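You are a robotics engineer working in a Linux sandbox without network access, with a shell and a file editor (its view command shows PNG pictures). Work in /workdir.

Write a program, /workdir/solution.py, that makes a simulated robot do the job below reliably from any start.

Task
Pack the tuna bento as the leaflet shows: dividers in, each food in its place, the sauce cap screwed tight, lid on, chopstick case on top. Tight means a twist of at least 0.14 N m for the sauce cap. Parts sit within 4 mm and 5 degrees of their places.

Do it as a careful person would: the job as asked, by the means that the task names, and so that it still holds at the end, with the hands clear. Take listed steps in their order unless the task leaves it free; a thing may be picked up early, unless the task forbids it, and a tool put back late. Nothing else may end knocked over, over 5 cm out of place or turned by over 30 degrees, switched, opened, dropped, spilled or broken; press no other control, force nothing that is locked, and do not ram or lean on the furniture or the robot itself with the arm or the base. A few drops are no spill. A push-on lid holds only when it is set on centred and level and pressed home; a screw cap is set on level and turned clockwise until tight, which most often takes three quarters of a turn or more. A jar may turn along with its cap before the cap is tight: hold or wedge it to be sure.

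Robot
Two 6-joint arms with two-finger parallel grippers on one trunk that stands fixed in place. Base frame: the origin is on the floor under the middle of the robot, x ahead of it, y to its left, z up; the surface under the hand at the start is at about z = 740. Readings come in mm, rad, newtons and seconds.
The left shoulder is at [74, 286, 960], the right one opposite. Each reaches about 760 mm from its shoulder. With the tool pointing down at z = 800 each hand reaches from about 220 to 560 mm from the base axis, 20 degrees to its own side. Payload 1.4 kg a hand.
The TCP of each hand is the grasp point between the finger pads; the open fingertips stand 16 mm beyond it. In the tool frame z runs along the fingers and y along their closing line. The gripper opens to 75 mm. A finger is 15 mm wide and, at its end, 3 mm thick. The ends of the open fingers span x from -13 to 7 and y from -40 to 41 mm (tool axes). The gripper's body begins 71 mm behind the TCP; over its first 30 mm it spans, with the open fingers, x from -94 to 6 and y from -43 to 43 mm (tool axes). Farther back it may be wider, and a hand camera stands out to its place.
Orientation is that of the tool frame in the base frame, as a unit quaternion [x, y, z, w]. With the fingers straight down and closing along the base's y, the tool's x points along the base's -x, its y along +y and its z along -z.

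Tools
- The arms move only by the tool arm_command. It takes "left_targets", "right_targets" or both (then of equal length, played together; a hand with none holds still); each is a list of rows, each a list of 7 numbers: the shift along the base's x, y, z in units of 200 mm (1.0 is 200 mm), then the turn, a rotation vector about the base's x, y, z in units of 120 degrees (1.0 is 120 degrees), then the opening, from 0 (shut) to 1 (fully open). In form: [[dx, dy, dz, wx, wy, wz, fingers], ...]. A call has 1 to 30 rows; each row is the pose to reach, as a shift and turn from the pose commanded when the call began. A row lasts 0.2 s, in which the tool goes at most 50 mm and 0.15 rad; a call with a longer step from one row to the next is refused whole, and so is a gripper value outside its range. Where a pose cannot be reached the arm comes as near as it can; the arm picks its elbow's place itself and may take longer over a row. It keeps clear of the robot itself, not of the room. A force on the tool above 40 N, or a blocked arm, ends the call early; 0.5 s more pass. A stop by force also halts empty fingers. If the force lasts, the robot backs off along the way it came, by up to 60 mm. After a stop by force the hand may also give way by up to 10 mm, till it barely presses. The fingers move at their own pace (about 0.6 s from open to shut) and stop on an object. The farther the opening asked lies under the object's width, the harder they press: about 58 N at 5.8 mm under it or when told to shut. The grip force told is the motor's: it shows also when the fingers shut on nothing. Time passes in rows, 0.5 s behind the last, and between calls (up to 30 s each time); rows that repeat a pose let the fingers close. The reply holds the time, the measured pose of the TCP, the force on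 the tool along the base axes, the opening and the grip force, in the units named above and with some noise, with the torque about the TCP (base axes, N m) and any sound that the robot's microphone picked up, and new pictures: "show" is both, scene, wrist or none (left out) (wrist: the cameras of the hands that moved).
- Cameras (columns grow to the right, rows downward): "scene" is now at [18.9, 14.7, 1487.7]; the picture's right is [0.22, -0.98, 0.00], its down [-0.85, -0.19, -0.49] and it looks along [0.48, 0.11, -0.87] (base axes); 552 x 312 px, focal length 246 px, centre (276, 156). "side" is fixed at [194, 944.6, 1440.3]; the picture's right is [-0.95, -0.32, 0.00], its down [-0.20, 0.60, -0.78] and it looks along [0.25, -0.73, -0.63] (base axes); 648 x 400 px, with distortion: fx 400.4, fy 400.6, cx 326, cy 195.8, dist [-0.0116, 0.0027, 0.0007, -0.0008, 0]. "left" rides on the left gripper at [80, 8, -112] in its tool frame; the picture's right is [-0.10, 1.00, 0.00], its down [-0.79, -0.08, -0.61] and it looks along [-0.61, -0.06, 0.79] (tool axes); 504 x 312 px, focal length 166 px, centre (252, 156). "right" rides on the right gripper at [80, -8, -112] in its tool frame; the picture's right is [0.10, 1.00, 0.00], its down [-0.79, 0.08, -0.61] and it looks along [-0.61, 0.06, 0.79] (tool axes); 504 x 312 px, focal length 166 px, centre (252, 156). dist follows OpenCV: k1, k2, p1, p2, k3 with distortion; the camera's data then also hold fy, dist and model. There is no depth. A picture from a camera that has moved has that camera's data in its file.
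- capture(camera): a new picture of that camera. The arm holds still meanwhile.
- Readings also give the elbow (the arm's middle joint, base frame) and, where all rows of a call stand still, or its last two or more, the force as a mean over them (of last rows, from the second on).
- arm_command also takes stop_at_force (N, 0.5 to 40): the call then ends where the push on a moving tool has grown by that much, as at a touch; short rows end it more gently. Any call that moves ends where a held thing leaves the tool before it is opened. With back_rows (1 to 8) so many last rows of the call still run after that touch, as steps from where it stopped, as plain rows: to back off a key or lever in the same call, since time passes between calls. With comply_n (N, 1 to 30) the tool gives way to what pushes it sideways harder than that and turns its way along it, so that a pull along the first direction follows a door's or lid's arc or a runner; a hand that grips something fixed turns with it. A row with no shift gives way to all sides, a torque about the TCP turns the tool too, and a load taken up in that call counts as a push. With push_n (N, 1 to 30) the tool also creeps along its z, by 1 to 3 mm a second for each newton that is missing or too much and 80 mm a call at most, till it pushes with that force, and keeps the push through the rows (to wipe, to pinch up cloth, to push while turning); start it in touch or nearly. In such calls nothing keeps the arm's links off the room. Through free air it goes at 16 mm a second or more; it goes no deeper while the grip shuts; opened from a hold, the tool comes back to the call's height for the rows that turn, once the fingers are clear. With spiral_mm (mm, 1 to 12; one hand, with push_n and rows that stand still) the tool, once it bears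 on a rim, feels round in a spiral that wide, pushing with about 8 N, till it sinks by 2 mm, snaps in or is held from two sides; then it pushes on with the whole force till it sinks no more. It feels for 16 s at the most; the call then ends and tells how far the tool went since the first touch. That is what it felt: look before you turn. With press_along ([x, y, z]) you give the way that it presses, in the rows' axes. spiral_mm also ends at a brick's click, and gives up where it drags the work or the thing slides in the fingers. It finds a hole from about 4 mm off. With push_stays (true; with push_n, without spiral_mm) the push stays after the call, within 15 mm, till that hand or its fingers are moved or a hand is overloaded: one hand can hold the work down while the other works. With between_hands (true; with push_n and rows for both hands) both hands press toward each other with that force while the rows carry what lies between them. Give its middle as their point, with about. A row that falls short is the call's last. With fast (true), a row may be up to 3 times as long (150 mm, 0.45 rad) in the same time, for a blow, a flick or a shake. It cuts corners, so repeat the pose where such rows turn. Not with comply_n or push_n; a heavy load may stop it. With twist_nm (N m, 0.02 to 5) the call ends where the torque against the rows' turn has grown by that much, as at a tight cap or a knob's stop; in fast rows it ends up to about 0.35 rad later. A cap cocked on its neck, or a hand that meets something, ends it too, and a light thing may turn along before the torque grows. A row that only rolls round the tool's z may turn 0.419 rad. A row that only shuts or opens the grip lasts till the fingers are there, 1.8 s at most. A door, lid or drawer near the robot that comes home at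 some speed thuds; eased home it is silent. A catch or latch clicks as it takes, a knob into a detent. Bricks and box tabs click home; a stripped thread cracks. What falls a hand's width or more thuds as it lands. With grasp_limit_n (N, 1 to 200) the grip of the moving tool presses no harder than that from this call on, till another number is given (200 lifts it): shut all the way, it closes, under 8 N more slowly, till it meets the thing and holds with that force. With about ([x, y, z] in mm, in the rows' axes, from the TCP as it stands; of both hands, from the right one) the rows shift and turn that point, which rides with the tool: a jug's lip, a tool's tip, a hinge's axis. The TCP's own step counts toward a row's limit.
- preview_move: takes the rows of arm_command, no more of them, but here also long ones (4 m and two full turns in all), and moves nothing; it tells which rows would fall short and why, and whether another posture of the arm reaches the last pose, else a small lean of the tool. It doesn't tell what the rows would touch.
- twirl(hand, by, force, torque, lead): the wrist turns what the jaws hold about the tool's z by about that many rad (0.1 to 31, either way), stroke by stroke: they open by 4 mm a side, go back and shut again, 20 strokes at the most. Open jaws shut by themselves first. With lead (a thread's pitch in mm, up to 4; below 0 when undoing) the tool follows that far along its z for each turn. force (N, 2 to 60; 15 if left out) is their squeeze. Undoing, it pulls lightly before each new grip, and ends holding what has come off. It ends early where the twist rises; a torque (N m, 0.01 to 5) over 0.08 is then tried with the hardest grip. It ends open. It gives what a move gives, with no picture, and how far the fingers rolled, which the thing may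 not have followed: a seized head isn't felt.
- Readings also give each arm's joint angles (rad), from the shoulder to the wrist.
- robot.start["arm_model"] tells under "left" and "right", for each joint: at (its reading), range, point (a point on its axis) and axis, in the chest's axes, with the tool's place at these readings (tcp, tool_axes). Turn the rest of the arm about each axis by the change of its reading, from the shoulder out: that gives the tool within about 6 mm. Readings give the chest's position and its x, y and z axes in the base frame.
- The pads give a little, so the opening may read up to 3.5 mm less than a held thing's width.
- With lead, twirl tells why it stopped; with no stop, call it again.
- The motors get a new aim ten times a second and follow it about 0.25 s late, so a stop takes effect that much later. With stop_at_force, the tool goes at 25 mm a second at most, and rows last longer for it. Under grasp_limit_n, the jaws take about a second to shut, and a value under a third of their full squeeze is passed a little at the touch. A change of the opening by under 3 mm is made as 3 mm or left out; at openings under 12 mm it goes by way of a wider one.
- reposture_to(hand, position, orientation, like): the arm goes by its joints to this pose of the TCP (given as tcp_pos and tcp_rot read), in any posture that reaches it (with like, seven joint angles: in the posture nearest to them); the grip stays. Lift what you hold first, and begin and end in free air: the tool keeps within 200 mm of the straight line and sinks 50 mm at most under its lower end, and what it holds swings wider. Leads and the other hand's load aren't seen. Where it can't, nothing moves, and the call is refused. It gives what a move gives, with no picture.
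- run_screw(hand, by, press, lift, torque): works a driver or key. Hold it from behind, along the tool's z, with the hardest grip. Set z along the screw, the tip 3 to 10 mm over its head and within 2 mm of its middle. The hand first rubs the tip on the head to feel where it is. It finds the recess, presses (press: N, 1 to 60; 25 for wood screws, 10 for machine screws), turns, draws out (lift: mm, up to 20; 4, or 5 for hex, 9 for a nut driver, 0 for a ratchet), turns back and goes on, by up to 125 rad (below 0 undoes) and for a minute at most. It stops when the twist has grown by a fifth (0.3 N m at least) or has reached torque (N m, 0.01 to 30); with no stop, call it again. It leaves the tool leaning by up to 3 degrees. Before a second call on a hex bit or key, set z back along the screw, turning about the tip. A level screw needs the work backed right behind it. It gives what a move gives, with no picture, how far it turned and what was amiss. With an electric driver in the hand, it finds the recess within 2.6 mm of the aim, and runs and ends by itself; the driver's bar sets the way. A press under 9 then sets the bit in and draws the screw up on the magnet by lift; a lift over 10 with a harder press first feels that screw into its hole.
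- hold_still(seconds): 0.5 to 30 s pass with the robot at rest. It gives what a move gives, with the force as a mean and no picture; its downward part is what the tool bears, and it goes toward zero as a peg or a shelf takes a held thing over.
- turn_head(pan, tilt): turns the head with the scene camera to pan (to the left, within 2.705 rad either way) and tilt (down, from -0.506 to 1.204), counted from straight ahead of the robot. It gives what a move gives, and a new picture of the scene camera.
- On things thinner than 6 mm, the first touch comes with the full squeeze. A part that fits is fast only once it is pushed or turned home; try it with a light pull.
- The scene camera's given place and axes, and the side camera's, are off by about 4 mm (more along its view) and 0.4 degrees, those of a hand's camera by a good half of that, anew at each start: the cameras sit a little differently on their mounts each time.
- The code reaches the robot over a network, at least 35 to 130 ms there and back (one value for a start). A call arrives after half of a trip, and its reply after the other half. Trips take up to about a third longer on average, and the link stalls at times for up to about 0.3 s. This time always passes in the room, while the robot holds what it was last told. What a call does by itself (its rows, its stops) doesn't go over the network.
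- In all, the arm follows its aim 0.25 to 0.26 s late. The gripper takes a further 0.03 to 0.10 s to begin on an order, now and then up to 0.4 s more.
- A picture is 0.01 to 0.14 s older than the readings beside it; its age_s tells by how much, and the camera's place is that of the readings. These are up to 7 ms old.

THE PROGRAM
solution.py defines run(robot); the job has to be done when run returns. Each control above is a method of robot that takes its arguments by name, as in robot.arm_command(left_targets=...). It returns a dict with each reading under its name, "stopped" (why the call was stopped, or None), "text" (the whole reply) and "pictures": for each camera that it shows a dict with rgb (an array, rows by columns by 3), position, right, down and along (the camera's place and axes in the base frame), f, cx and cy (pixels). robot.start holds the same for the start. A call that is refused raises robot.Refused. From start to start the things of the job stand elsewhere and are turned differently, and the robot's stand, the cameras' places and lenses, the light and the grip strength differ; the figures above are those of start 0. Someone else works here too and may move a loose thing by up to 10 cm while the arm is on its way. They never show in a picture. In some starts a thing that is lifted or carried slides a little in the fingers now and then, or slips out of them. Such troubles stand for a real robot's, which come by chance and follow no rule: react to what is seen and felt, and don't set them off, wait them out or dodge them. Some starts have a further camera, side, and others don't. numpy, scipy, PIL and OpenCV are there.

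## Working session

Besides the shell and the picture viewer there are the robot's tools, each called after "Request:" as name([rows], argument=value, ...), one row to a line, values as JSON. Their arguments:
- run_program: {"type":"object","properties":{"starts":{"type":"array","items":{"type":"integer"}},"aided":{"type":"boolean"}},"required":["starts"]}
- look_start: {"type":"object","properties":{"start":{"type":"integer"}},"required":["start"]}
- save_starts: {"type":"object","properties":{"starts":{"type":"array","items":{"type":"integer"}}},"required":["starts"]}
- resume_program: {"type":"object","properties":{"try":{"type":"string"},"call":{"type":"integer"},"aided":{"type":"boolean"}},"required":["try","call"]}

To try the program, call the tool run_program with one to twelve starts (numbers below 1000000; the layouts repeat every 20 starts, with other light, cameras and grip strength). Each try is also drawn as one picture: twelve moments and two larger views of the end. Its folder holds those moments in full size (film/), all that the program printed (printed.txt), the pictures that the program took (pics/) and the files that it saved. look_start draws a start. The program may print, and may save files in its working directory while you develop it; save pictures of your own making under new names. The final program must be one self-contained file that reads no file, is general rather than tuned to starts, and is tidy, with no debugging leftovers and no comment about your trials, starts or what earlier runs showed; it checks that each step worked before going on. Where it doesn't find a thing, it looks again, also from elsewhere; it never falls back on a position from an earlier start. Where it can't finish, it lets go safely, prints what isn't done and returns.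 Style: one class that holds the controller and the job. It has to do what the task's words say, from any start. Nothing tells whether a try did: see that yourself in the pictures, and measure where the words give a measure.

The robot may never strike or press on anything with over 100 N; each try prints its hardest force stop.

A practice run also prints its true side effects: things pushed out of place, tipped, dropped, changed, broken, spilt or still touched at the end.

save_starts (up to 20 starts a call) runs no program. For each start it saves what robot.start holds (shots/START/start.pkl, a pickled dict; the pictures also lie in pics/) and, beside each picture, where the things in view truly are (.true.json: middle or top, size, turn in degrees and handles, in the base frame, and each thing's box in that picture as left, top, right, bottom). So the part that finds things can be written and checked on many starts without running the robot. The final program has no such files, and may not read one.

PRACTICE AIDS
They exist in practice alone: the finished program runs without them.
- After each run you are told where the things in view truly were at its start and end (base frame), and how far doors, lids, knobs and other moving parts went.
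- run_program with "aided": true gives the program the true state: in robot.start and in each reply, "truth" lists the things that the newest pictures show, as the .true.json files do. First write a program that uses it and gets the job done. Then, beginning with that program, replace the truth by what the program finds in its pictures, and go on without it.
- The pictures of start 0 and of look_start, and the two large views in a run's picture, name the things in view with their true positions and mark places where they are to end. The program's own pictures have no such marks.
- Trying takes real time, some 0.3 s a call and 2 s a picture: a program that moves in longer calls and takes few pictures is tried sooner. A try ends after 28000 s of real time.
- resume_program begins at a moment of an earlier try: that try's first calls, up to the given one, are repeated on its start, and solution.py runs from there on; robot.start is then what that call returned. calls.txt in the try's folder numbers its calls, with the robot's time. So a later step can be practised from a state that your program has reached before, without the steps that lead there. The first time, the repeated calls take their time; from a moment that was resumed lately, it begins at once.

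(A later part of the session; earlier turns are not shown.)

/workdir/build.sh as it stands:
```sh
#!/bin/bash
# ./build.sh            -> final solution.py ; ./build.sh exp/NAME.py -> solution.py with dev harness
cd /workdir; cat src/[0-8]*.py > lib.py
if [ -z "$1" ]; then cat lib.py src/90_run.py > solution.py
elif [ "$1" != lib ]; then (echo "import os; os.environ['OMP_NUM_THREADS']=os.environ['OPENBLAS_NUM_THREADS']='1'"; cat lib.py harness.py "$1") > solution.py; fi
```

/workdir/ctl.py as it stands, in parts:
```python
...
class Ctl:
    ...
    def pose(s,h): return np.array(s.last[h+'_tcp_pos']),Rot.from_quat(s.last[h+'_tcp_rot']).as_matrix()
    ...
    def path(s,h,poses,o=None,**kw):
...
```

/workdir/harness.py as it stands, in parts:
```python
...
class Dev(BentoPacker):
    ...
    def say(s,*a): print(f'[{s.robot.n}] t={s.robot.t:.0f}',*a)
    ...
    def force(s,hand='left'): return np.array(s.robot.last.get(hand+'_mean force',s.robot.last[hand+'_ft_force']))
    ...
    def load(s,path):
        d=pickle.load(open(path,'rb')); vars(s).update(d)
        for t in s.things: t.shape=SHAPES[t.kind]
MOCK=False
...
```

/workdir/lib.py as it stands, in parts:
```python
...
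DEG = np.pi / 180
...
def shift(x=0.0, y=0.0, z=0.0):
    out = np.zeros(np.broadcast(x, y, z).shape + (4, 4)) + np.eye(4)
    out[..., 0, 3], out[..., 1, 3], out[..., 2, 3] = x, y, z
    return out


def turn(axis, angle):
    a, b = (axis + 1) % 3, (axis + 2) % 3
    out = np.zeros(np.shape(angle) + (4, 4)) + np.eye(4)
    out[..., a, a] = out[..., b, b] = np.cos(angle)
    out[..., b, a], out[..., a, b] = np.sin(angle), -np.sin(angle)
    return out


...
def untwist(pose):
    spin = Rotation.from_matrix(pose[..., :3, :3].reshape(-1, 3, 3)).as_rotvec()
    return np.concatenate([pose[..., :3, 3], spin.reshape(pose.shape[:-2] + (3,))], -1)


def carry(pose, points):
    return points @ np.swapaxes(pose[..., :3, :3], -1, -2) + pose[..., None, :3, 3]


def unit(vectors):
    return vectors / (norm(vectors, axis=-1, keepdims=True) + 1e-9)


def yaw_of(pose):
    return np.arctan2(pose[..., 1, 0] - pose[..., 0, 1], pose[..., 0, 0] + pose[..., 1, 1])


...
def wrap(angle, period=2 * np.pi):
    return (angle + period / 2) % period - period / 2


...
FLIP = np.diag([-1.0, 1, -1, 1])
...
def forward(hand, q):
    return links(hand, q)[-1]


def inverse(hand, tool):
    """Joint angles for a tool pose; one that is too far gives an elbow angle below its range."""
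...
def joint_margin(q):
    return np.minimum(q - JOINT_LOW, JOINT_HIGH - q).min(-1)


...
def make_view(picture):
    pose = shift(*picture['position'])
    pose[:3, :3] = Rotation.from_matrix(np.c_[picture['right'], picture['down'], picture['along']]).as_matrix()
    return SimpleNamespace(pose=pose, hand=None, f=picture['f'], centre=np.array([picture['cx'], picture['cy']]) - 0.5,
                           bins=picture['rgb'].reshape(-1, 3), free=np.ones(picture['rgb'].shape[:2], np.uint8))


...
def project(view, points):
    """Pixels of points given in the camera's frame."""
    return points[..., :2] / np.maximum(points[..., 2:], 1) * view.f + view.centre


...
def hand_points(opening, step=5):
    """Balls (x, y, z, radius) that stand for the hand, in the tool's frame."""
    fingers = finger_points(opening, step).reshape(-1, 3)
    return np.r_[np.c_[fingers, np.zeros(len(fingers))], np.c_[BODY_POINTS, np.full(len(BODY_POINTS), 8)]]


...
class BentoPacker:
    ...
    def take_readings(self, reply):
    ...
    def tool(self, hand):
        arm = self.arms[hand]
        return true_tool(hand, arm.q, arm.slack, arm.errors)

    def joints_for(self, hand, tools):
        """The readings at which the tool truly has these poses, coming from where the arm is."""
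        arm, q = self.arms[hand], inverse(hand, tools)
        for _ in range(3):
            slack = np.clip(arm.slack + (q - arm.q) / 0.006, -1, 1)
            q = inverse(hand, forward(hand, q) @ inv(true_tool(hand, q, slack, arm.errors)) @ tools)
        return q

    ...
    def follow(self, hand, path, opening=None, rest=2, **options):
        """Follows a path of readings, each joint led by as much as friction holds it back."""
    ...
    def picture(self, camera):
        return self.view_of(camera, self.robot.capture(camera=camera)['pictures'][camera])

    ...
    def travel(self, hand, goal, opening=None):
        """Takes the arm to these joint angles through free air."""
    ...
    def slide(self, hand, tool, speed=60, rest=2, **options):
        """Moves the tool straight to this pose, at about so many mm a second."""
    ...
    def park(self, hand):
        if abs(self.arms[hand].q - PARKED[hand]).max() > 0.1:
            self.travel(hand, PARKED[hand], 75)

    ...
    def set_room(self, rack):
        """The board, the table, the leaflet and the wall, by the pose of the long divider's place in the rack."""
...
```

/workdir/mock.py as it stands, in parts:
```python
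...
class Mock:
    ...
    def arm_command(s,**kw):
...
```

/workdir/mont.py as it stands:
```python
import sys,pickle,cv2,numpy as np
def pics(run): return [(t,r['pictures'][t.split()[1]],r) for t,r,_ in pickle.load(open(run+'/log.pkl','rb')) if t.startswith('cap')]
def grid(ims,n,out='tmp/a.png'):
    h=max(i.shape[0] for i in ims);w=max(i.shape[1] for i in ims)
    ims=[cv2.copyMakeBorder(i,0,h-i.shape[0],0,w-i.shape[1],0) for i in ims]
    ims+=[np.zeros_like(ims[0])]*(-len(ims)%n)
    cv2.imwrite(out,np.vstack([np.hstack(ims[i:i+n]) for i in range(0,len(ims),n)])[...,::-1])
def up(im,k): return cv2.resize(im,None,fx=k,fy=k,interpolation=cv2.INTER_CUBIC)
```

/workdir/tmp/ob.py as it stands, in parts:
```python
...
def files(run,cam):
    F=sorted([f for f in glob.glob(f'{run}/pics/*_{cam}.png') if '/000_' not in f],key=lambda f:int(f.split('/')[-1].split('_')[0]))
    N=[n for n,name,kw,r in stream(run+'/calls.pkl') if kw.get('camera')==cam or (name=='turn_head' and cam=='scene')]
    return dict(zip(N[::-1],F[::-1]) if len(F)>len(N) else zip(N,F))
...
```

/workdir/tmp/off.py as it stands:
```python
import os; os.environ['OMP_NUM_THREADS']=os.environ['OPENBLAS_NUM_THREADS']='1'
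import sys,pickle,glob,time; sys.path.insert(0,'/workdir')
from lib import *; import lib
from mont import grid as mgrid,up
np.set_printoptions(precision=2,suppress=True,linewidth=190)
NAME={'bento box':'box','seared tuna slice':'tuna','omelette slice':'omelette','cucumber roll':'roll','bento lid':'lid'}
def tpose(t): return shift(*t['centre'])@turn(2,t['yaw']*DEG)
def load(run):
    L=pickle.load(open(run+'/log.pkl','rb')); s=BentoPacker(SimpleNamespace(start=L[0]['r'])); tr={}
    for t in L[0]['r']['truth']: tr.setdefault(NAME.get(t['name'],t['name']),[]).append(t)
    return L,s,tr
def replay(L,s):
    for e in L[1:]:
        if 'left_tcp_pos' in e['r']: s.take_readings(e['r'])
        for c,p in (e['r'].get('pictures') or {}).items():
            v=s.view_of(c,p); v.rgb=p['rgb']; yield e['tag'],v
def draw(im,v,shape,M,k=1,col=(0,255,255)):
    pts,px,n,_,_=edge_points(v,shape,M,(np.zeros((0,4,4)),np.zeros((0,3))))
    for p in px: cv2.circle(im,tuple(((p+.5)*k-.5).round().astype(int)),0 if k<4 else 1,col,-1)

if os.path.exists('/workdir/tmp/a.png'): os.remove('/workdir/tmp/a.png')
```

```bash
cd /workdir; python - <<'E'
import sys; sys.path.insert(0,'tmp')
from ob import *
F=files('runs/019_start26','right'); print(F); ims=[up(cv2.imread(F[n])[50:200,172:332,::-1].copy(),3) for n in sorted(F)]
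im=cv2.imread('runs/019_start26/film.png')[...,::-1]; print(im.shape); ims.append(cv2.resize(im[-400:,640:][60:260,220:420],(480,450)))
mgrid(ims,4)
E
```

```text
{47: 'runs/019_start26/pics/171_right.png'}
(1000, 1280, 3)
```

View /workdir/tmp/a.png

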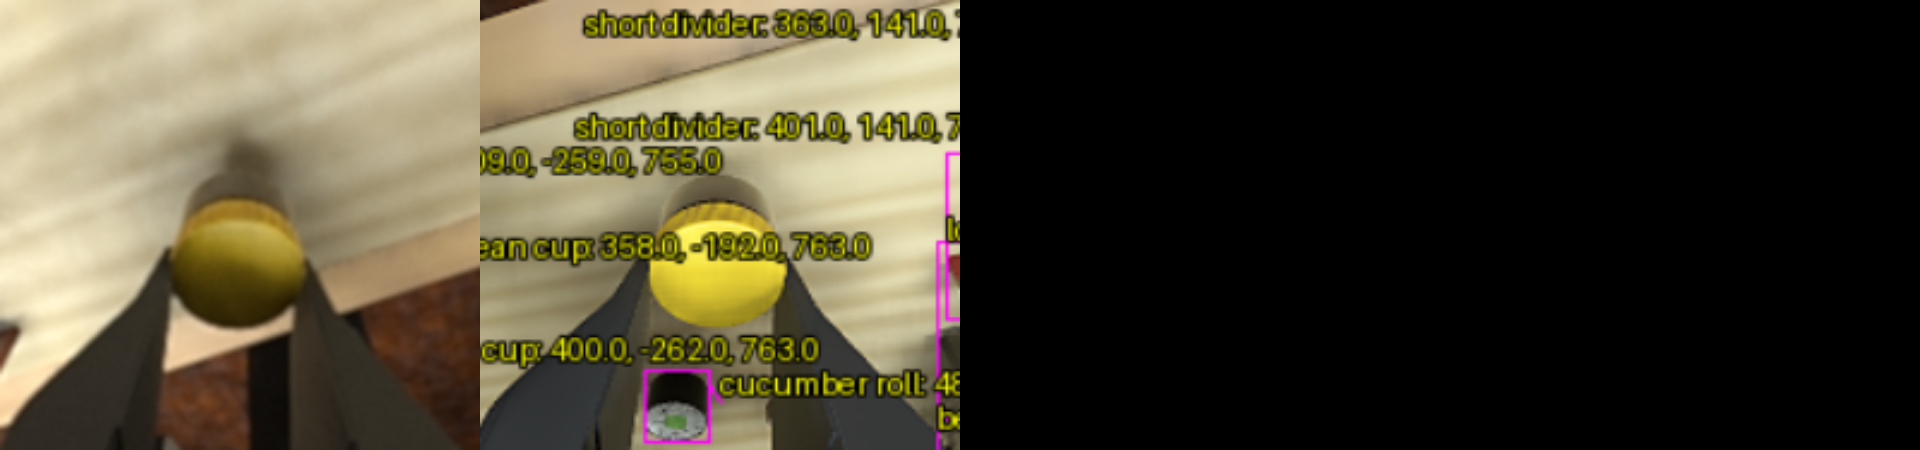

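```bash
cd /workdir; cat > exp/e5.py <<'E'
TOL=(.7,.7,2.5,.012,.012,.1)
def experiment(s):
    s.load('/workdir/runs/018_start26/on.state'); h='right'; pot,cap=s.pot,s.cap; arm=s.arms[h]; a=yaw_of(s.tool(h)@FLIP); arm.command=None; s.take_readings(s.robot.start); arm.opening=0
    at=lambda z,b=0:shift(*pot.pose[:3,3])@shift(z=14.5+4.8+z)@turn(2,a-b)@FLIP@shift(*-cap.pose[:3,3])
    now=lambda:wrap(a-yaw_of(s.tool(h)@FLIP)-1.5)+1.5
    def stroke(z,step,nm):
        s.slide(h,at(15,now()),40); s.follow(h,s.joints_for(h,at(15,np.linspace(now(),0,12)[1:]))); s.slide(h,at(z),50); f=s.force(h)[2]
        r=s.follow(h,s.joints_for(h,at(z,np.arange(step,1.6,step))),twist_nm=nm); s.say(z,step,nm,'press',f,'got to',round(now(),2),s.force(h),s.robot.last[h+'_torque'][2])
    stroke(15,.12,.1); stroke(15,.12,.05)
    for z in(-25,-50):
        for step,nm in((.04,.14),(.12,.14),(.12,.2),(.12,.3)): stroke(z,step,nm)
E
./build.sh exp/e5.py
```

```text
(no output)
```

Request:
resume_program(try="019_start26", call=136, aided=true)

```text
start 26: the program ran to its end; ended at 403 s after 43 calls; force stops 0; side effects: bento cap is still touched; picture: runs/020_start26/film.png
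truly, at the start (base frame, mm): bento box middle [565.0, 139.0, 777.0], turned -91.0 degrees; long divider middle [438.0, 140.0, 767.0], turned -91.0 degrees; bento lid middle [603.0, 518.0, 761.0], turned 32.0 degrees; short divider middle [400.0, 140.0, 767.0], turned -91.0 degrees; short divider middle [362.0, 141.0, 767.0], turned -91.0 degrees; rice ball middle [677.0, -285.0, 760.0], turned -68.0 degrees; omelette slice middle [496.0, -279.0, 761.0], turned -54.0 degrees; cucumber roll middle [488.0, -116.0, 762.0], turned -118.0 degrees; rice ball middle [694.0, 53.0, 754.0], turned 68.0 degrees; omelette slice middle [603.0, -273.0, 761.0], turned 148.0 degrees; cucumber roll middle [309.0, -259.0, 755.0], turned 85.0 degrees; seared tuna slice middle [501.0, -53.0, 758.0], turned -125.0 degrees; seared tuna slice middle [614.0, -195.0, 758.0], turned 66.0 degrees; seared tuna slice middle [546.0, -171.0, 758.0], turned -4.0 degrees; bean cup middle [358.0, -192.0, 763.0], turned -67.0 degrees; ginger cup middle [400.0, -262.0, 763.0], turned -169.0 degrees
truly, at the end (base frame, mm): bento box middle [566.0, 139.0, 777.0], turned -91.0 degrees; long divider middle [441.0, 140.0, 767.0], turned -91.0 degrees; bento lid middle [603.0, 519.0, 761.0], turned 32.0 degrees; short divider middle [401.0, 141.0, 767.0], turned -90.0 degrees; short divider middle [363.0, 141.0, 767.0], turned -91.0 degrees; rice ball middle [679.0, -285.0, 760.0], turned -69.0 degrees; omelette slice middle [497.0, -278.0, 761.0], turned -54.0 degrees; cucumber roll middle [489.0, -115.0, 762.0], turned -118.0 degrees; rice ball middle [694.0, 53.0, 754.0], turned 68.0 degrees; omelette slice middle [603.0, -272.0, 761.0], turned 148.0 degrees; cucumber roll middle [309.0, -259.0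, 755.0], turned 85.0 degrees; seared tuna slice middle [501.0, -53.0, 758.0], turned -125.0 degrees; seared tuna slice middle [615.0, -195.0, 758.0], turned 66.0 degrees; seared tuna slice middle [546.0, -171.0, 758.0], turned -4.0 degrees; bean cup middle [359.0, -192.0, 763.0], turned -67.0 degrees; ginger cup middle [400.0, -262.0, 763.0], turned -169.0 degrees
[5] t=252 15 0.12 0.1 press -2.5 got to 1.55 [-6.4 -4.5 -0.3] 0.09
[9] t=266 15 0.12 0.05 press -1.97 got to 1.55 [-6.  -4.7  0.2] 0.09
[14] t=286 -25 0.04 0.14 press 14.27 got to 1.55 [-5.8 -4.2  9. ] 0.1
[18] t=300 -25 0.12 0.14 press 13.94 got to 1.55 [-4.1 -2.9  8.7] 0.08
[22] t=314 -25 0.12 0.2 press 14.73 got to 1.55 [-4.  -3.9  8.8] 0.08
[26] t=328 -25 0.12 0.3 press 13.89 got to 1.55 [-4.3 -3.5  8.9] 0.12
[31] t=353 -50 0.04 0.14 press 27.2 got to 1.54 [-4.1 -3.4 19.9] 0.09
[35] t=369 -50 0.12 0.14 press 27.29 got to 1.55 [-3.5 -4.6 19.2] 0.09
[39] t=387 -50 0.12 0.2 press 26.31 got to 1.55 [-3.6 -4.3 19. ] 0.1
[43] t=403 -50 0.12 0.3 press 26.54 got to 1.54 [-2.6 -3.6 19.1] 0.13
[43] t=403 end; real 229 cpu 1
```

```bash
cd /workdir; cat > exp/e5.py <<'E'
TOL=(.7,.7,2.5,.012,.012,.1)
def experiment(s):
    s.load('/workdir/runs/018_start26/on.state'); h='right'; pot,cap=s.pot,s.cap; arm=s.arms[h]; a=yaw_of(s.tool(h)@FLIP); arm.command=None; s.take_readings(s.robot.start); arm.opening=0
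    at=lambda z,b=0:shift(*pot.pose[:3,3])@shift(z=14.5+4.8+z)@turn(2,a-b)@FLIP@shift(*-cap.pose[:3,3])
    now=lambda:wrap(a-yaw_of(s.tool(h)@FLIP)-1.5)+1.5
    def stroke(z,step,nm):
        s.slide(h,at(10,now()),80); s.follow(h,s.joints_for(h,at(10,np.linspace(now(),0,3)[1:]))); s.slide(h,at(z),80); f=s.force(h)[2]
        if step<.15: s.follow(h,s.joints_for(h,at(z,np.arange(step,1.3,step))),twist_nm=nm)
        else:
            ax=forward(h,arm.command)[:3,2]; s.take_readings(s.robot.arm_command(right_targets=[[0,0,0,*(ax*b/(120*DEG)),0] for b in np.arange(step,1.7,step)],twist_nm=nm)); arm.command=None
        s.say(z,step,nm,'press',f,'got to',round(now(),2),s.force(h),s.robot.last[h+'_torque'][2])
    stroke(10,.4,.02)
    for step,nm in((.12,.02),(.12,.06),(.12,.1),(.4,.06),(.4,.1),(.4,.14),(.4,.2)): stroke(-58,step,nm)
E
./build.sh exp/e5.py
```

```text
(no output)
```

Request:
resume_program(try="019_start26", call=136, aided=true)

```text
start 26: the program ran to its end; ended at 309 s after 39 calls; force stops 0; side effects: bento cap is still touched; picture: runs/021_start26/film.png
truly, at the start (base frame, mm): bento box middle [565.0, 139.0, 777.0], turned -91.0 degrees; long divider middle [438.0, 140.0, 767.0], turned -91.0 degrees; bento lid middle [603.0, 518.0, 761.0], turned 32.0 degrees; short divider middle [400.0, 140.0, 767.0], turned -91.0 degrees; short divider middle [362.0, 141.0, 767.0], turned -91.0 degrees; rice ball middle [677.0, -285.0, 760.0], turned -68.0 degrees; omelette slice middle [496.0, -279.0, 761.0], turned -54.0 degrees; cucumber roll middle [488.0, -116.0, 762.0], turned -118.0 degrees; rice ball middle [694.0, 53.0, 754.0], turned 68.0 degrees; omelette slice middle [603.0, -273.0, 761.0], turned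 148.0 degrees; cucumber roll middle [309.0, -259.0, 755.0], turned 85.0 degrees; seared tuna slice middle [501.0, -53.0, 758.0], turned -125.0 degrees; seared tuna slice middle [614.0, -195.0, 758.0], turned 66.0 degrees; seared tuna slice middle [546.0, -171.0, 758.0], turned -4.0 degrees; bean cup middle [358.0, -192.0, 763.0], turned -67.0 degrees; ginger cup middle [400.0, -262.0, 763.0], turned -169.0 degrees
truly, at the end (base frame, mm): bento box middle [566.0, 139.0, 777.0], turned -91.0 degrees; long divider middle [441.0, 140.0, 767.0], turned -91.0 degrees; bento lid middle [603.0, 519.0, 761.0], turned 32.0 degrees; short divider middle [401.0, 141.0, 767.0], turned -90.0 degrees; short divider middle [363.0, 141.0, 767.0], turned -91.0 degrees; rice ball middle [678.0, -285.0, 760.0], turned -69.0 degrees; omelette slice middle [497.0, -279.0, 761.0], turned -54.0 degrees; cucumber roll middle [489.0, -115.0, 762.0], turned -118.0 degrees; rice ball middle [694.0, 53.0, 754.0], turned 68.0 degrees; omelette slice middle [603.0, -272.0, 761.0], turned 148.0 degrees; cucumber roll middle [309.0, -259.0, 755.0], turned 85.0 degrees; seared tuna slice middle [501.0, -53.0, 758.0], turned -125.0 degrees; seared tuna slice middle [615.0, -195.0, 758.0], turned 66.0 degrees; seared tuna slice middle [546.0, -171.0, 758.0], turned -4.0 degrees; bean cup middle [359.0, -192.0, 763.0], turned -67.0 degrees; ginger cup middle [400.0, -262.0, 763.0], turned -169.0 degrees
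[5] t=247 10 0.4 0.02 press -2.97 got to 1.57 [-0.9 -1.2 -3. ] 0.09
[10] t=259 -58 0.12 0.02 press 30.4 got to 1.19 [-4.7 -1.8 23.4] 0.07
[14] t=267.5 arm_command {'stopped': 'stopped in row 5 (right hand): the torque grew by the amount asked; the commanded pose is now the measured one'}
[14] t=268 -58 0.12 0.06 press 30.03 got to 0.33 [-9.3 -5.  30. ] -0.07
[19] t=276.2 arm_command {'stopped': 'stopped in row 6 (right hand): the torque grew by the amount asked; the commanded pose is now the measured one'}
[19] t=276 -58 0.12 0.1 press 30.47 got to 0.42 [-9.3 -1.3 30.5] -0.11
[24] t=284.1 arm_command {'stopped': 'stopped in row 4 (right hand): the torque grew by the amount asked; the commanded pose is now the measured one'}
[24] t=284 -58 0.4 0.06 press 30.09 got to 1.22 [-9.6 -0.9 30.1] -0.12
[29] t=292.2 arm_command {'stopped': 'stopped in row 3 (right hand): the torque grew by the amount asked; the commanded pose is now the measured one'}
[29] t=292 -58 0.4 0.1 press 29.53 got to 0.22 [-8.2 -3.3 29.5] -0.19
[34] t=300 -58 0.4 0.14 press 30.26 got to 1.52 [-9.9 -2.  30.3] 0.22
[39] t=309 -58 0.4 0.2 press 29.99 got to 1.46 [-7.4 -3.5 30. ] 0.2
[39] t=309 end; real 102 cpu 1
```

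```bash
cd /workdir
cat > exp/e6.py <<'E'
def frame(p,z,x):
    z=unit(np.array(z,float)); x=unit(x-z*(z@x)); T=shift(*p); T[:3,:3]=np.c_[x,np.cross(z,x),z]; return T
def experiment(s):
    s.set_room(shift(420,100,767)); s.park('right'); s.park('left')
    def test(name,A,B):
        s.say(name,inverse('left',A),inverse('right',B),inverse('right',B@shift(z=-130)))
        if min(joint_margin(inverse('left',A)),joint_margin(inverse('right',B)),joint_margin(inverse('right',B@shift(z=-130))))<0: return
        s.park('right'); s.travel('left',inverse('left',A),39); s.travel('right',inverse('right',B@shift(z=-130)),60)
        if MOCK: return
        T0=forward('right',s.arms['right'].command); P=B@shift(z=np.arange(-120,41,10))
        r=s.robot.preview_move(right_targets=np.c_[(P-T0)[:,:3,3]/200,untwist(P@inv(T0))[:,3:]/(120*DEG),np.full(len(P),.8)].tolist()); print(r['text'][:420]); s.picture('right')
        s.follow('right',inverse('right',B@shift(z=np.array([-150,-170.]))))
    p=np.array([330,0,960.]); rr=unit(np.array([270,300,0.])); rl=rr*[1,-1,1]; up=np.array([0,0,1.])
    for nm,x in(('cam to B',-rr),('cam side',-rl)):
        A=frame(p,-up,x); test('perp '+nm,A,frame(p-up*35-rr*8,rr,-up))
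    p=np.array([380,0,900.]); a=np.array([0,-1,-1.]); b=np.array([0,1,-1.]); fx=np.array([1.,0,0])
    A=frame(p,a,-fx); test('V',A,frame(p+unit(a)*35-unit(b)*8,b,a))
    p=np.array([300,0,930.]); a=np.array([0,-1,0.]); A=frame(p,a,-fx); test('coax',A,frame(p+a*42,-a,-up))
E
./build.sh exp/e6.py; python mock.py 1
```

```text
[4] t=9 perp cam to B [-0.7  0.5  1.3  1.4 -0.   1.6] [ 0.8  0.3  2.9 -1.6  0.   0. ] [ 0.8  0.5  3.4 -2.3  0.   0. ]
[4] t=9 perp cam side [-0.8  0.7  0.9  1.5 -0.  -0. ] [ 0.8  0.3  2.9 -1.6  0.   0. ] [ 0.8  0.5  3.4 -2.3  0.   0. ]
[4] t=9 V [-0.5  0.5  1.7  0.5 -0.7  0.6] [0.5 0.3 1.9 0.4 0.7 0.9] [0.3 0.2 1.8 1.  0.7 1.2]
[6] t=20 coax [-0.4  0.6  2.5 -1.6 -1.1  1.6] [ 0.4  0.3  2.7 -1.5  1.2  0. ] [-0.2  0.6  2.2  2.   1.4  3.1]
[6] t=20 end; real 0 cpu 1
== start 1: sim 20 s, cpu 0 s
```

```bash
cd /workdir; cat > tmp/t9.py <<'E'
from off import *
from scipy.spatial import cKDTree
rng=np.random.default_rng(0); N=300000; u=lambda a,b:rng.uniform(a,b,N)
A=shift(u(300,560),u(-150,150),u(850,1000))@turn(2,u(-3.14,3.14))@turn(1,u(0,1.7))@turn(2,u(-3.14,3.14))@FLIP
m=np.min([joint_margin(inverse('left',A@turn(2,b))) for b in(-1.1,-.5,0,.5,1.1)],0); A=A[m>.2]; m=m[m>.2]; N=len(A); print(N)
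ha,hb=hand_points(39),hand_points(56)
for name,rel in (('flare',shift(z=33)@turn(1,-np.pi/2)@shift(z=-8)),('rear',shift(z=27)@turn(1,np.pi/2)@shift(z=-8)),('coax',shift(z=42)@turn(1,np.pi))):
    az=u(-3.14,3.14); B=A@turn(2,az)@rel
    mb=np.min([joint_margin(inverse('right',B@shift(z=z))) for z in(0,-70)],0); low=carry(B@shift(z=-70),hb[::7,:3])[...,2].min(1); sc=np.minimum(m,mb)-(low<810)
    for i in np.argsort(-sc)[:4]:
        t=cKDTree(carry(B[i],hb[:,:3])); cl=[t.query(carry(A[i]@turn(2,b),ha[:,:3]))[0].min() for b in(-1.1,-.5,0,.5,1.1)]
        print(name,'%.2f'%sc[i],A[i][:3,3].round(),A[i][:3,2],'az %.1f'%az[i],inverse('left',A[i]),inverse('right',B[i]),np.round(cl))
    for a in np.arange(-3,3.2,.6):
        t=cKDTree(carry(turn(2,a)@rel,hb[:,:3])); print('%.1f:%.0f/%.0f'%(a,t.query(ha[:,:3])[0].min(),t.query(ha[ha[:,3]>0,:3])[0].min()),end=' ')
    print()
E
python tmp/t9.py
```

```text
18344
flare 0.82 [498.   8. 987.] [ 0.36 -0.71 -0.6 ] az -1.8 [-0.42  0.49  1.41  0.44 -0.53  0.08] [0.5  0.33 1.78 0.11 0.41 1.05] [ 7. 12. 17. 10.  7.]
flare 0.80 [501. 115. 898.] [ 0.47 -0.6  -0.64] az -1.9 [-0.25  0.41  1.86  0.12 -0.49 -0.15] [ 0.65  0.7   1.7  -0.3   0.41  0.98] [ 7. 13. 15.  9.  6.]
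flare 0.80 [520.  41. 880.] [ 0.39 -0.7  -0.61] az -1.7 [-0.35  0.62  1.64  0.1  -0.55  0.02] [ 0.55  0.63  1.87 -0.37  0.36  1.01] [ 6. 11. 17. 10.  7.]
flare 0.78 [499. 113. 969.] [ 0.5  -0.52 -0.7 ] az -1.8 [-0.3   0.32  1.65  0.44 -0.35 -0.18] [ 0.66  0.56  1.8  -0.47  0.39  0.88] [ 7. 12. 17. 10.  7.]
-3.0:6/15 -2.4:9/12 -1.8:17/24 -1.2:11/37 -0.6:6/36 0.0:7/35 0.6:6/36 1.2:11/37 1.8:17/24 2.4:9/12 3.0:6/15 
rear 0.61 [ 432. -131.  852.] [ 0.8  -0.49 -0.34] az 0.5 [-0.97  0.72  1.89 -0.66  0.39  0.02] [ 0.04  0.69  1.68  0.61  0.72 -0.78] [19. 14.  7.  7.  8.]
rear 0.60 [ 471. -137.  997.] [ 0.51 -0.86 -0.1 ] az 1.1 [-0.73  0.52  1.8  -0.64 -0.3   0.02] [ 0.06  0.05  2.18 -0.05  0.46 -1.39] [10. 20. 15.  8.  7.]
rear 0.58 [ 356. -134.  977.] [ 0.6  -0.78 -0.18] az 0.7 [-0.99  0.28  2.16 -0.69  0.07  0.1 ] [ 0.1  -0.11  2.15  0.6   0.46 -1.19] [15. 17.  9.  6.  7.]
rear 0.57 [ 490. -131.  924.] [ 0.66 -0.69 -0.28] az 0.6 [-0.81  0.65  1.75 -0.54  0.   -0.31] [ 0.    0.45  1.95  0.03  0.75 -1.25] [17. 16.  9.  7.  7.]
-3.0:7/19 -2.4:8/22 -1.8:16/59 -1.2:17/42 -0.6:8/16 0.0:7/13 0.6:8/16 1.2:17/42 1.8:16/59 2.4:8/22 3.0:7/19 
coax -0.04 [324.  44. 997.] [ 0.09 -1.   -0.02] az -1.1 [-0.31  0.08  2.54 -1.   -1.17  0.58] [ 0.5   0.23  2.66 -1.37  1.16  1.41] [12. 11. 16. 25. 16.]
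coax -0.45 [351. -62. 967.] [-0.01 -1.   -0.01] az -0.4 [-0.58  0.38  2.28 -1.07 -1.    0.16] [ 0.12  0.63  2.69 -1.85  1.44  2.42] [11. 12. 12. 14. 25.]
coax -0.47 [ 472. -104.  994.] [-0.07 -0.99  0.09] az -1.7 [-0.5   0.79  1.6  -1.03 -1.14  0.33] [-0.02  0.29  2.04  0.24  1.47  2.31] [11. 18. 25. 16. 11.]
coax -0.48 [ 381. -149.  944.] [-0.22 -0.97  0.05] az 2.7 [-0.65  0.86  1.69 -1.09 -1.14  0.68] [-0.19  0.27  2.32 -0.11  1.51 -0.07] [12. 11. 11. 15. 26.]
-3.0:11/97 -2.4:13/97 -1.8:23/97 -1.2:18/97 -0.6:11/97 0.0:12/97 0.6:11/97 1.2:18/97 1.8:23/97 2.4:13/97 3.0:11/97 
```

```bash
cd /workdir; python - <<'E'
s=open('exp/e6.py').read()
a=s.index("    p=np.array([330")
s=s[:a]+"""    A=forward('left',np.array([-0.35,0.52,1.7,0.15,-0.55,0.]))
    for az in(-1.7,-.9,-2.5):
        A2=A@turn(2,-1.7-az); test('az %.1f'%az,A2,A@turn(2,-1.7)@shift(z=33)@turn(1,-np.pi/2)@shift(z=-8))
"""
open('exp/e6.py','w').write(s)
E
./build.sh exp/e6.py; python mock.py 1
```

```text
[4] t=9 az -1.7 [-0.4  0.5  1.7  0.2 -0.5  0. ] [ 0.6  0.5  2.  -0.4  0.3  1. ] [ 0.5  0.   2.3 -0.3  0.4  1. ]
[6] t=20 az -0.9 [-0.3  0.6  1.7  0.1 -0.6  0.7] [ 0.6  0.5  2.  -0.4  0.3  1. ] [ 0.5  0.   2.3 -0.3  0.4  1. ]
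[9] t=33 az -2.5 [-0.4  0.4  1.8  0.1 -0.5 -0.7] [ 0.6  0.5  2.  -0.4  0.3  1. ] [ 0.5  0.   2.3 -0.3  0.4  1. ]
[12] t=47 end; real 1 cpu 1
== start 1: sim 47 s, cpu 1 s
```

Request:
run_program(starts=[21], aided=true)

```text
start 21: the program ran to its end; ended at 52 s after 21 calls; force stops 0; side effects: none; picture: runs/022_start21/film.png
truly, at the start (base frame, mm): bento box middle [482.0, 255.0, 777.0], turned 80.0 degrees; long divider middle [343.0, 170.0, 767.0], turned -90.0 degrees; bento lid middle [364.0, 567.0, 761.0], turned -178.0 degrees; short divider middle [305.0, 170.0, 767.0], turned -90.0 degrees; short divider middle [267.0, 170.0, 767.0], turned -90.0 degrees; rice ball middle [608.0, -26.0, 754.0], turned 62.0 degrees; omelette slice middle [510.0, -155.0, 761.0], turned -90.0 degrees; cucumber roll middle [329.0, -116.0, 762.0], turned -41.0 degrees; rice ball middle [589.0, -168.0, 754.0], turned 172.0 degrees; omelette slice middle [396.0, -182.0, 761.0], turned -70.0 degrees; cucumber roll middle [460.0, -284.0, 757.0], turned 36.0 degrees; seared tuna slice middle [306.0, -287.0, 753.0], turned 54.0 degrees; seared tuna slice middle [430.0, -115.0, 758.0], turned -90.0 degrees; seared tuna slice middle [456.0, -175.0, 758.0], turned -3.0 degrees; bean cup middle [322.0, -199.0, 763.0], turned -81.0 degrees; ginger cup middle [280.0, -23.0, 763.0], turned -59.0 degrees
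truly, at the end (base frame, mm): bento box middle [482.0, 255.0, 777.0], turned 80.0 degrees; long divider middle [343.0, 170.0, 767.0], turned -90.0 degrees; bento lid middle [364.0, 567.0, 761.0], turned -178.0 degrees; short divider middle [305.0, 170.0, 767.0], turned -90.0 degrees; short divider middle [267.0, 170.0, 767.0], turned -90.0 degrees; rice ball middle [608.0, -26.0, 754.0], turned 62.0 degrees; omelette slice middle [510.0, -155.0, 761.0], turned -90.0 degrees; cucumber roll middle [329.0, -116.0, 762.0], turned -41.0 degrees; rice ball middle [589.0, -168.0, 754.0], turned 172.0 degrees; omelette slice middle [396.0, -182.0, 761.0], turned -70.0 degrees; cucumber roll middle [460.0, -284.0, 757.0], turned 36.0 degrees; seared tuna slice middle [306.0, -287.0, 753.0], turned 54.0 degrees; seared tuna slice middle [430.0, -115.0, 758.0], turned -90.0 degrees; seared tuna slice middle [456.0, -175.0, 758.0], turned -3.0 degrees; bean cup middle [322.0, -199.0, 763.0], turned -81.0 degrees; ginger cup middle [280.0, -23.0, 763.0], turned -59.0 degrees
[4] t=10 az -1.7 [-0.4  0.5  1.7  0.2 -0.5  0. ] [ 0.6  0.5  2.  -0.4  0.3  1. ] [ 0.5  0.   2.3 -0.3  0.4  1. ]
every row is in reach
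[9] t=22 az -0.9 [-0.3  0.6  1.7  0.1 -0.6  0.7] [ 0.6  0.5  2.  -0.4  0.3  1. ] [ 0.5  0.   2.3 -0.3  0.4  1. ]
every row is in reach
[15] t=36 az -2.5 [-0.4  0.4  1.8  0.1 -0.5 -0.7] [ 0.6  0.5  2.  -0.4  0.3  1. ] [ 0.5  0.   2.3 -0.3  0.4  1. ]
every row is in reach
[21] t=52 end; real 24 cpu 1
```

```bash
cd /workdir; python - <<'E'
import sys; sys.path.insert(0,'tmp')
from ob import *
F=files('runs/022_start21','right'); ims=[cv2.imread(F[n])[...,::-1].copy() for n in sorted(F)][:2]
mgrid(ims,2)
E
```

```text
(no output)
```

View /workdir/tmp/a.png

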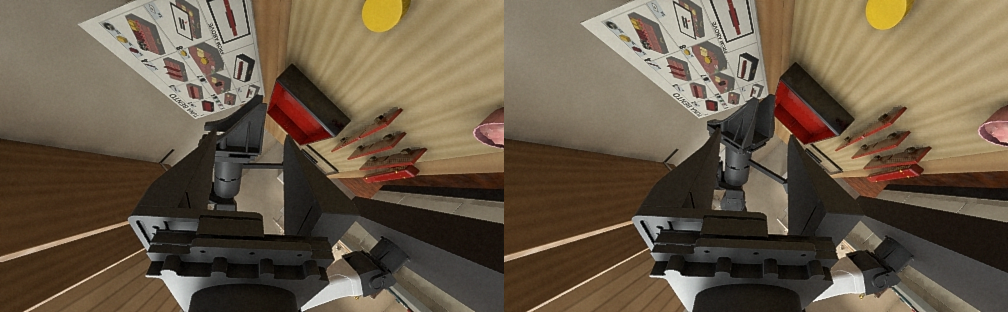

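```bash
cd /workdir; python - <<'E'
import sys; sys.path.insert(0,'tmp')
from off import *
T=pickle.load(open('tmp/truths.pkl','rb'))
for n in range(20):
    L=T[n]; g=lambda k:[t for t in L if k in t['name']]
    rk=g('long')[0]['centre']; b=g('box')[0]; l=g('lid')[0]; o=f"{n:2d} rack {rk[0]:.0f},{rk[1]:.0f} box {b['centre'][0]-rk[0]:.0f},{b['centre'][1]-rk[1]:.0f} yaw{b['yaw']:.0f} r{np.hypot(b['centre'][0]-60,b['centre'][1]-300):.0f} lid {l['centre'][0]-rk[0]:.0f},{l['centre'][1]-rk[1]:.0f} r{np.hypot(l['centre'][0]-60,l['centre'][1]-300):.0f} a{abs(wrap(l['yaw']*DEG-np.arctan2(l['centre'][1]-300,l['centre'][0]-60),np.pi))/DEG:.0f} t{l['tilt']} |"
    for t in L:
        x,y,z=t['centre']; r=[np.hypot(x-60,y+300),np.hypot(x-60,y-300)]; k=np.argmin(r)
        if t['size'][0]<60 and r[k]>595: o+=f" {t['name'][:4]}{'RL'[k]}{r[k]:.0f}({r[1-k]:.0f}) dx{x-rk[0]:.0f} a{abs(wrap(t['yaw']*DEG+np.pi/2-np.arctan2(y+300-600*k,x-60),np.pi))/DEG:.0f} t{t['tilt']};"
    print(o)
E
```

```text
 0 rack 393,70 box 154,-48 yaw-180 r561 lid 34,419 r413 a29 t0.0 | riceR615(715) dx252 a89 t0.0; riceR601(765) dx257 a69 t90.0;
 1 rack 343,170 box 139,85 yaw80 r424 lid 21,397 r405 a39 t0.0 | riceR613(638) dx265 a55 t0.0;
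 2 rack 343,20 box 168,43 yaw166 r509 lid 97,420 r405 a72 t0.0 |
 3 rack 435,218 box 127,-1 yaw-90 r509 lid 89,380 r551 a45 t0.0 | riceR692(702) dx254 a55 t90.0;
 4 rack 343,20 box 127,0 yaw-90 r496 lid 1,388 r304 a12 t0.0 |
 5 rack 443,70 box 193,-15 yaw-81 r626 lid 40,369 r445 a9 t0.0 | riceR627(872) dx244 a21 t20.0;
 6 rack 438,140 box 127,-1 yaw-91 r530 lid 165,378 r585 a10 t0.0 | riceR617(850) dx239 a21 t17.0; riceL680(726) dx256 a1 t0.0;
 7 rack 386,221 box 155,-16 yaw71 r490 lid 56,434 r521 a40 t0.0 | riceL651(662) dx258 a46 t90.0;
 8 rack 443,120 box 171,-6 yaw-171 r584 lid 60,418 r503 a58 t0.0 | riceR673(752) dx258 a27 t0.0; riceR644(878) dx261 a79 t0.0;
 9 rack 443,20 box 151,28 yaw93 r590 lid 92,388 r487 a57 t0.0 | beanR612(947) dx214 a1 t24.0; riceR643(882) dx260 a43 t0.0;
10 rack 498,53 box 127,-1 yaw-91 r617 lid 36,389 r495 a65 t0.0 | riceR610(719) dx145 a49 t0.0; riceR680(936) dx240 a83 t0.0;
11 rack 393,120 box 175,-7 yaw92 r541 lid 87,378 r464 a80 t0.0 | riceR622(732) dx264 a86 t90.0;
12 rack 443,120 box 127,0 yaw-90 r541 lid 112,348 r523 a7 t0.0 | omelR595(806) dx210 a85 t0.0; riceR644(767) dx242 a57 t18.0; riceR626(875) dx243 a87 t0.0;
13 rack 343,20 box 163,49 yaw-13 r502 lid 75,421 r385 a19 t0.0 |
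14 rack 338,29 box 162,-18 yaw174 r526 lid 99,390 r395 a59 t0.0 |
15 rack 443,170 box 127,0 yaw-90 r526 lid 89,409 r548 a63 t0.0 | omelR599(756) dx203 a3 t0.0; riceR622(709) dx205 a8 t0.0; riceL711(721) dx267 a21 t0.0;
16 rack 343,20 box 177,28 yaw-112 r525 lid 53,392 r354 a66 t0.0 |
17 rack 439,81 box 127,0 yaw-90 r551 lid 67,371 r471 a21 t0.0 | riceR634(817) dx250 a9 t15.0; riceR678(742) dx261 a86 t0.0;
18 rack 393,170 box 127,0 yaw-90 r478 lid 16,409 r447 a63 t0.0 | riceR603(777) dx262 a19 t0.0;
19 rack 393,20 box 137,11 yaw-103 r542 lid 124,380 r468 a59 t0.0 |
```

```bash
cd /workdir; ls runs/022_start21 runs/022_start21/pics runs/002_start1 runs/003_start4| head -50; tail -3 runs/022_start21/printed.txt | cut -c1-200; python - <<'E'
import sys; sys.path.insert(0,'tmp')
from off import *
T=pickle.load(open('tmp/truths.pkl','rb')); ims=[]
for n in (3,4,10,7):
    S=pickle.load(open(f'shots/{n}/start.pkl','rb')); p=S['pictures'].get('side') or S['pictures']['scene']; v=make_view(p); im=p['rgb'].copy()
    rk=np.array([t for t in T[n] if 'long' in t['name']][0]['centre'])
    for dx in(-145,0,219,400):
        for dy in range(-700,1001,100):
            q=project(v,carry(inv(v.pose),np.array([[rk[0]+dx,rk[1]+dy,740]])))[0]; cv2.circle(im,tuple(q.round().astype(int)),2,(0,0,255) if dy%500 else (0,255,0),-1)
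    ims.append(cv2.resize(im,(648,400)))
mgrid(ims,2)
E
```

```text
runs/002_start1:
pics

runs/003_start4:
calls.txt
film
film.png
log.pkl
pics
printed.txt
solution.py

runs/022_start21:
calls.pkl
calls.txt
film
film.png
obs.pkl
pics
printed.txt
solution.py

runs/022_start21/pics:
000_left.json
000_left.png
000_right.json
000_right.png
000_scene.json
000_scene.png
000_side.json
000_side.png
010_right.json
010_right.png
018_right.json
018_right.png
027_right.json
027_right.png
[15] t=36 az -2.5 [-0.4  0.4  1.8  0.1 -0.5 -0.7] [ 0.6  0.5  2.  -0.4  0.3  1. ] [ 0.5  0.   2.3 -0.3  0.4  1. ]
every row is in reach
[21] t=52 end; real 24 cpu 1
```

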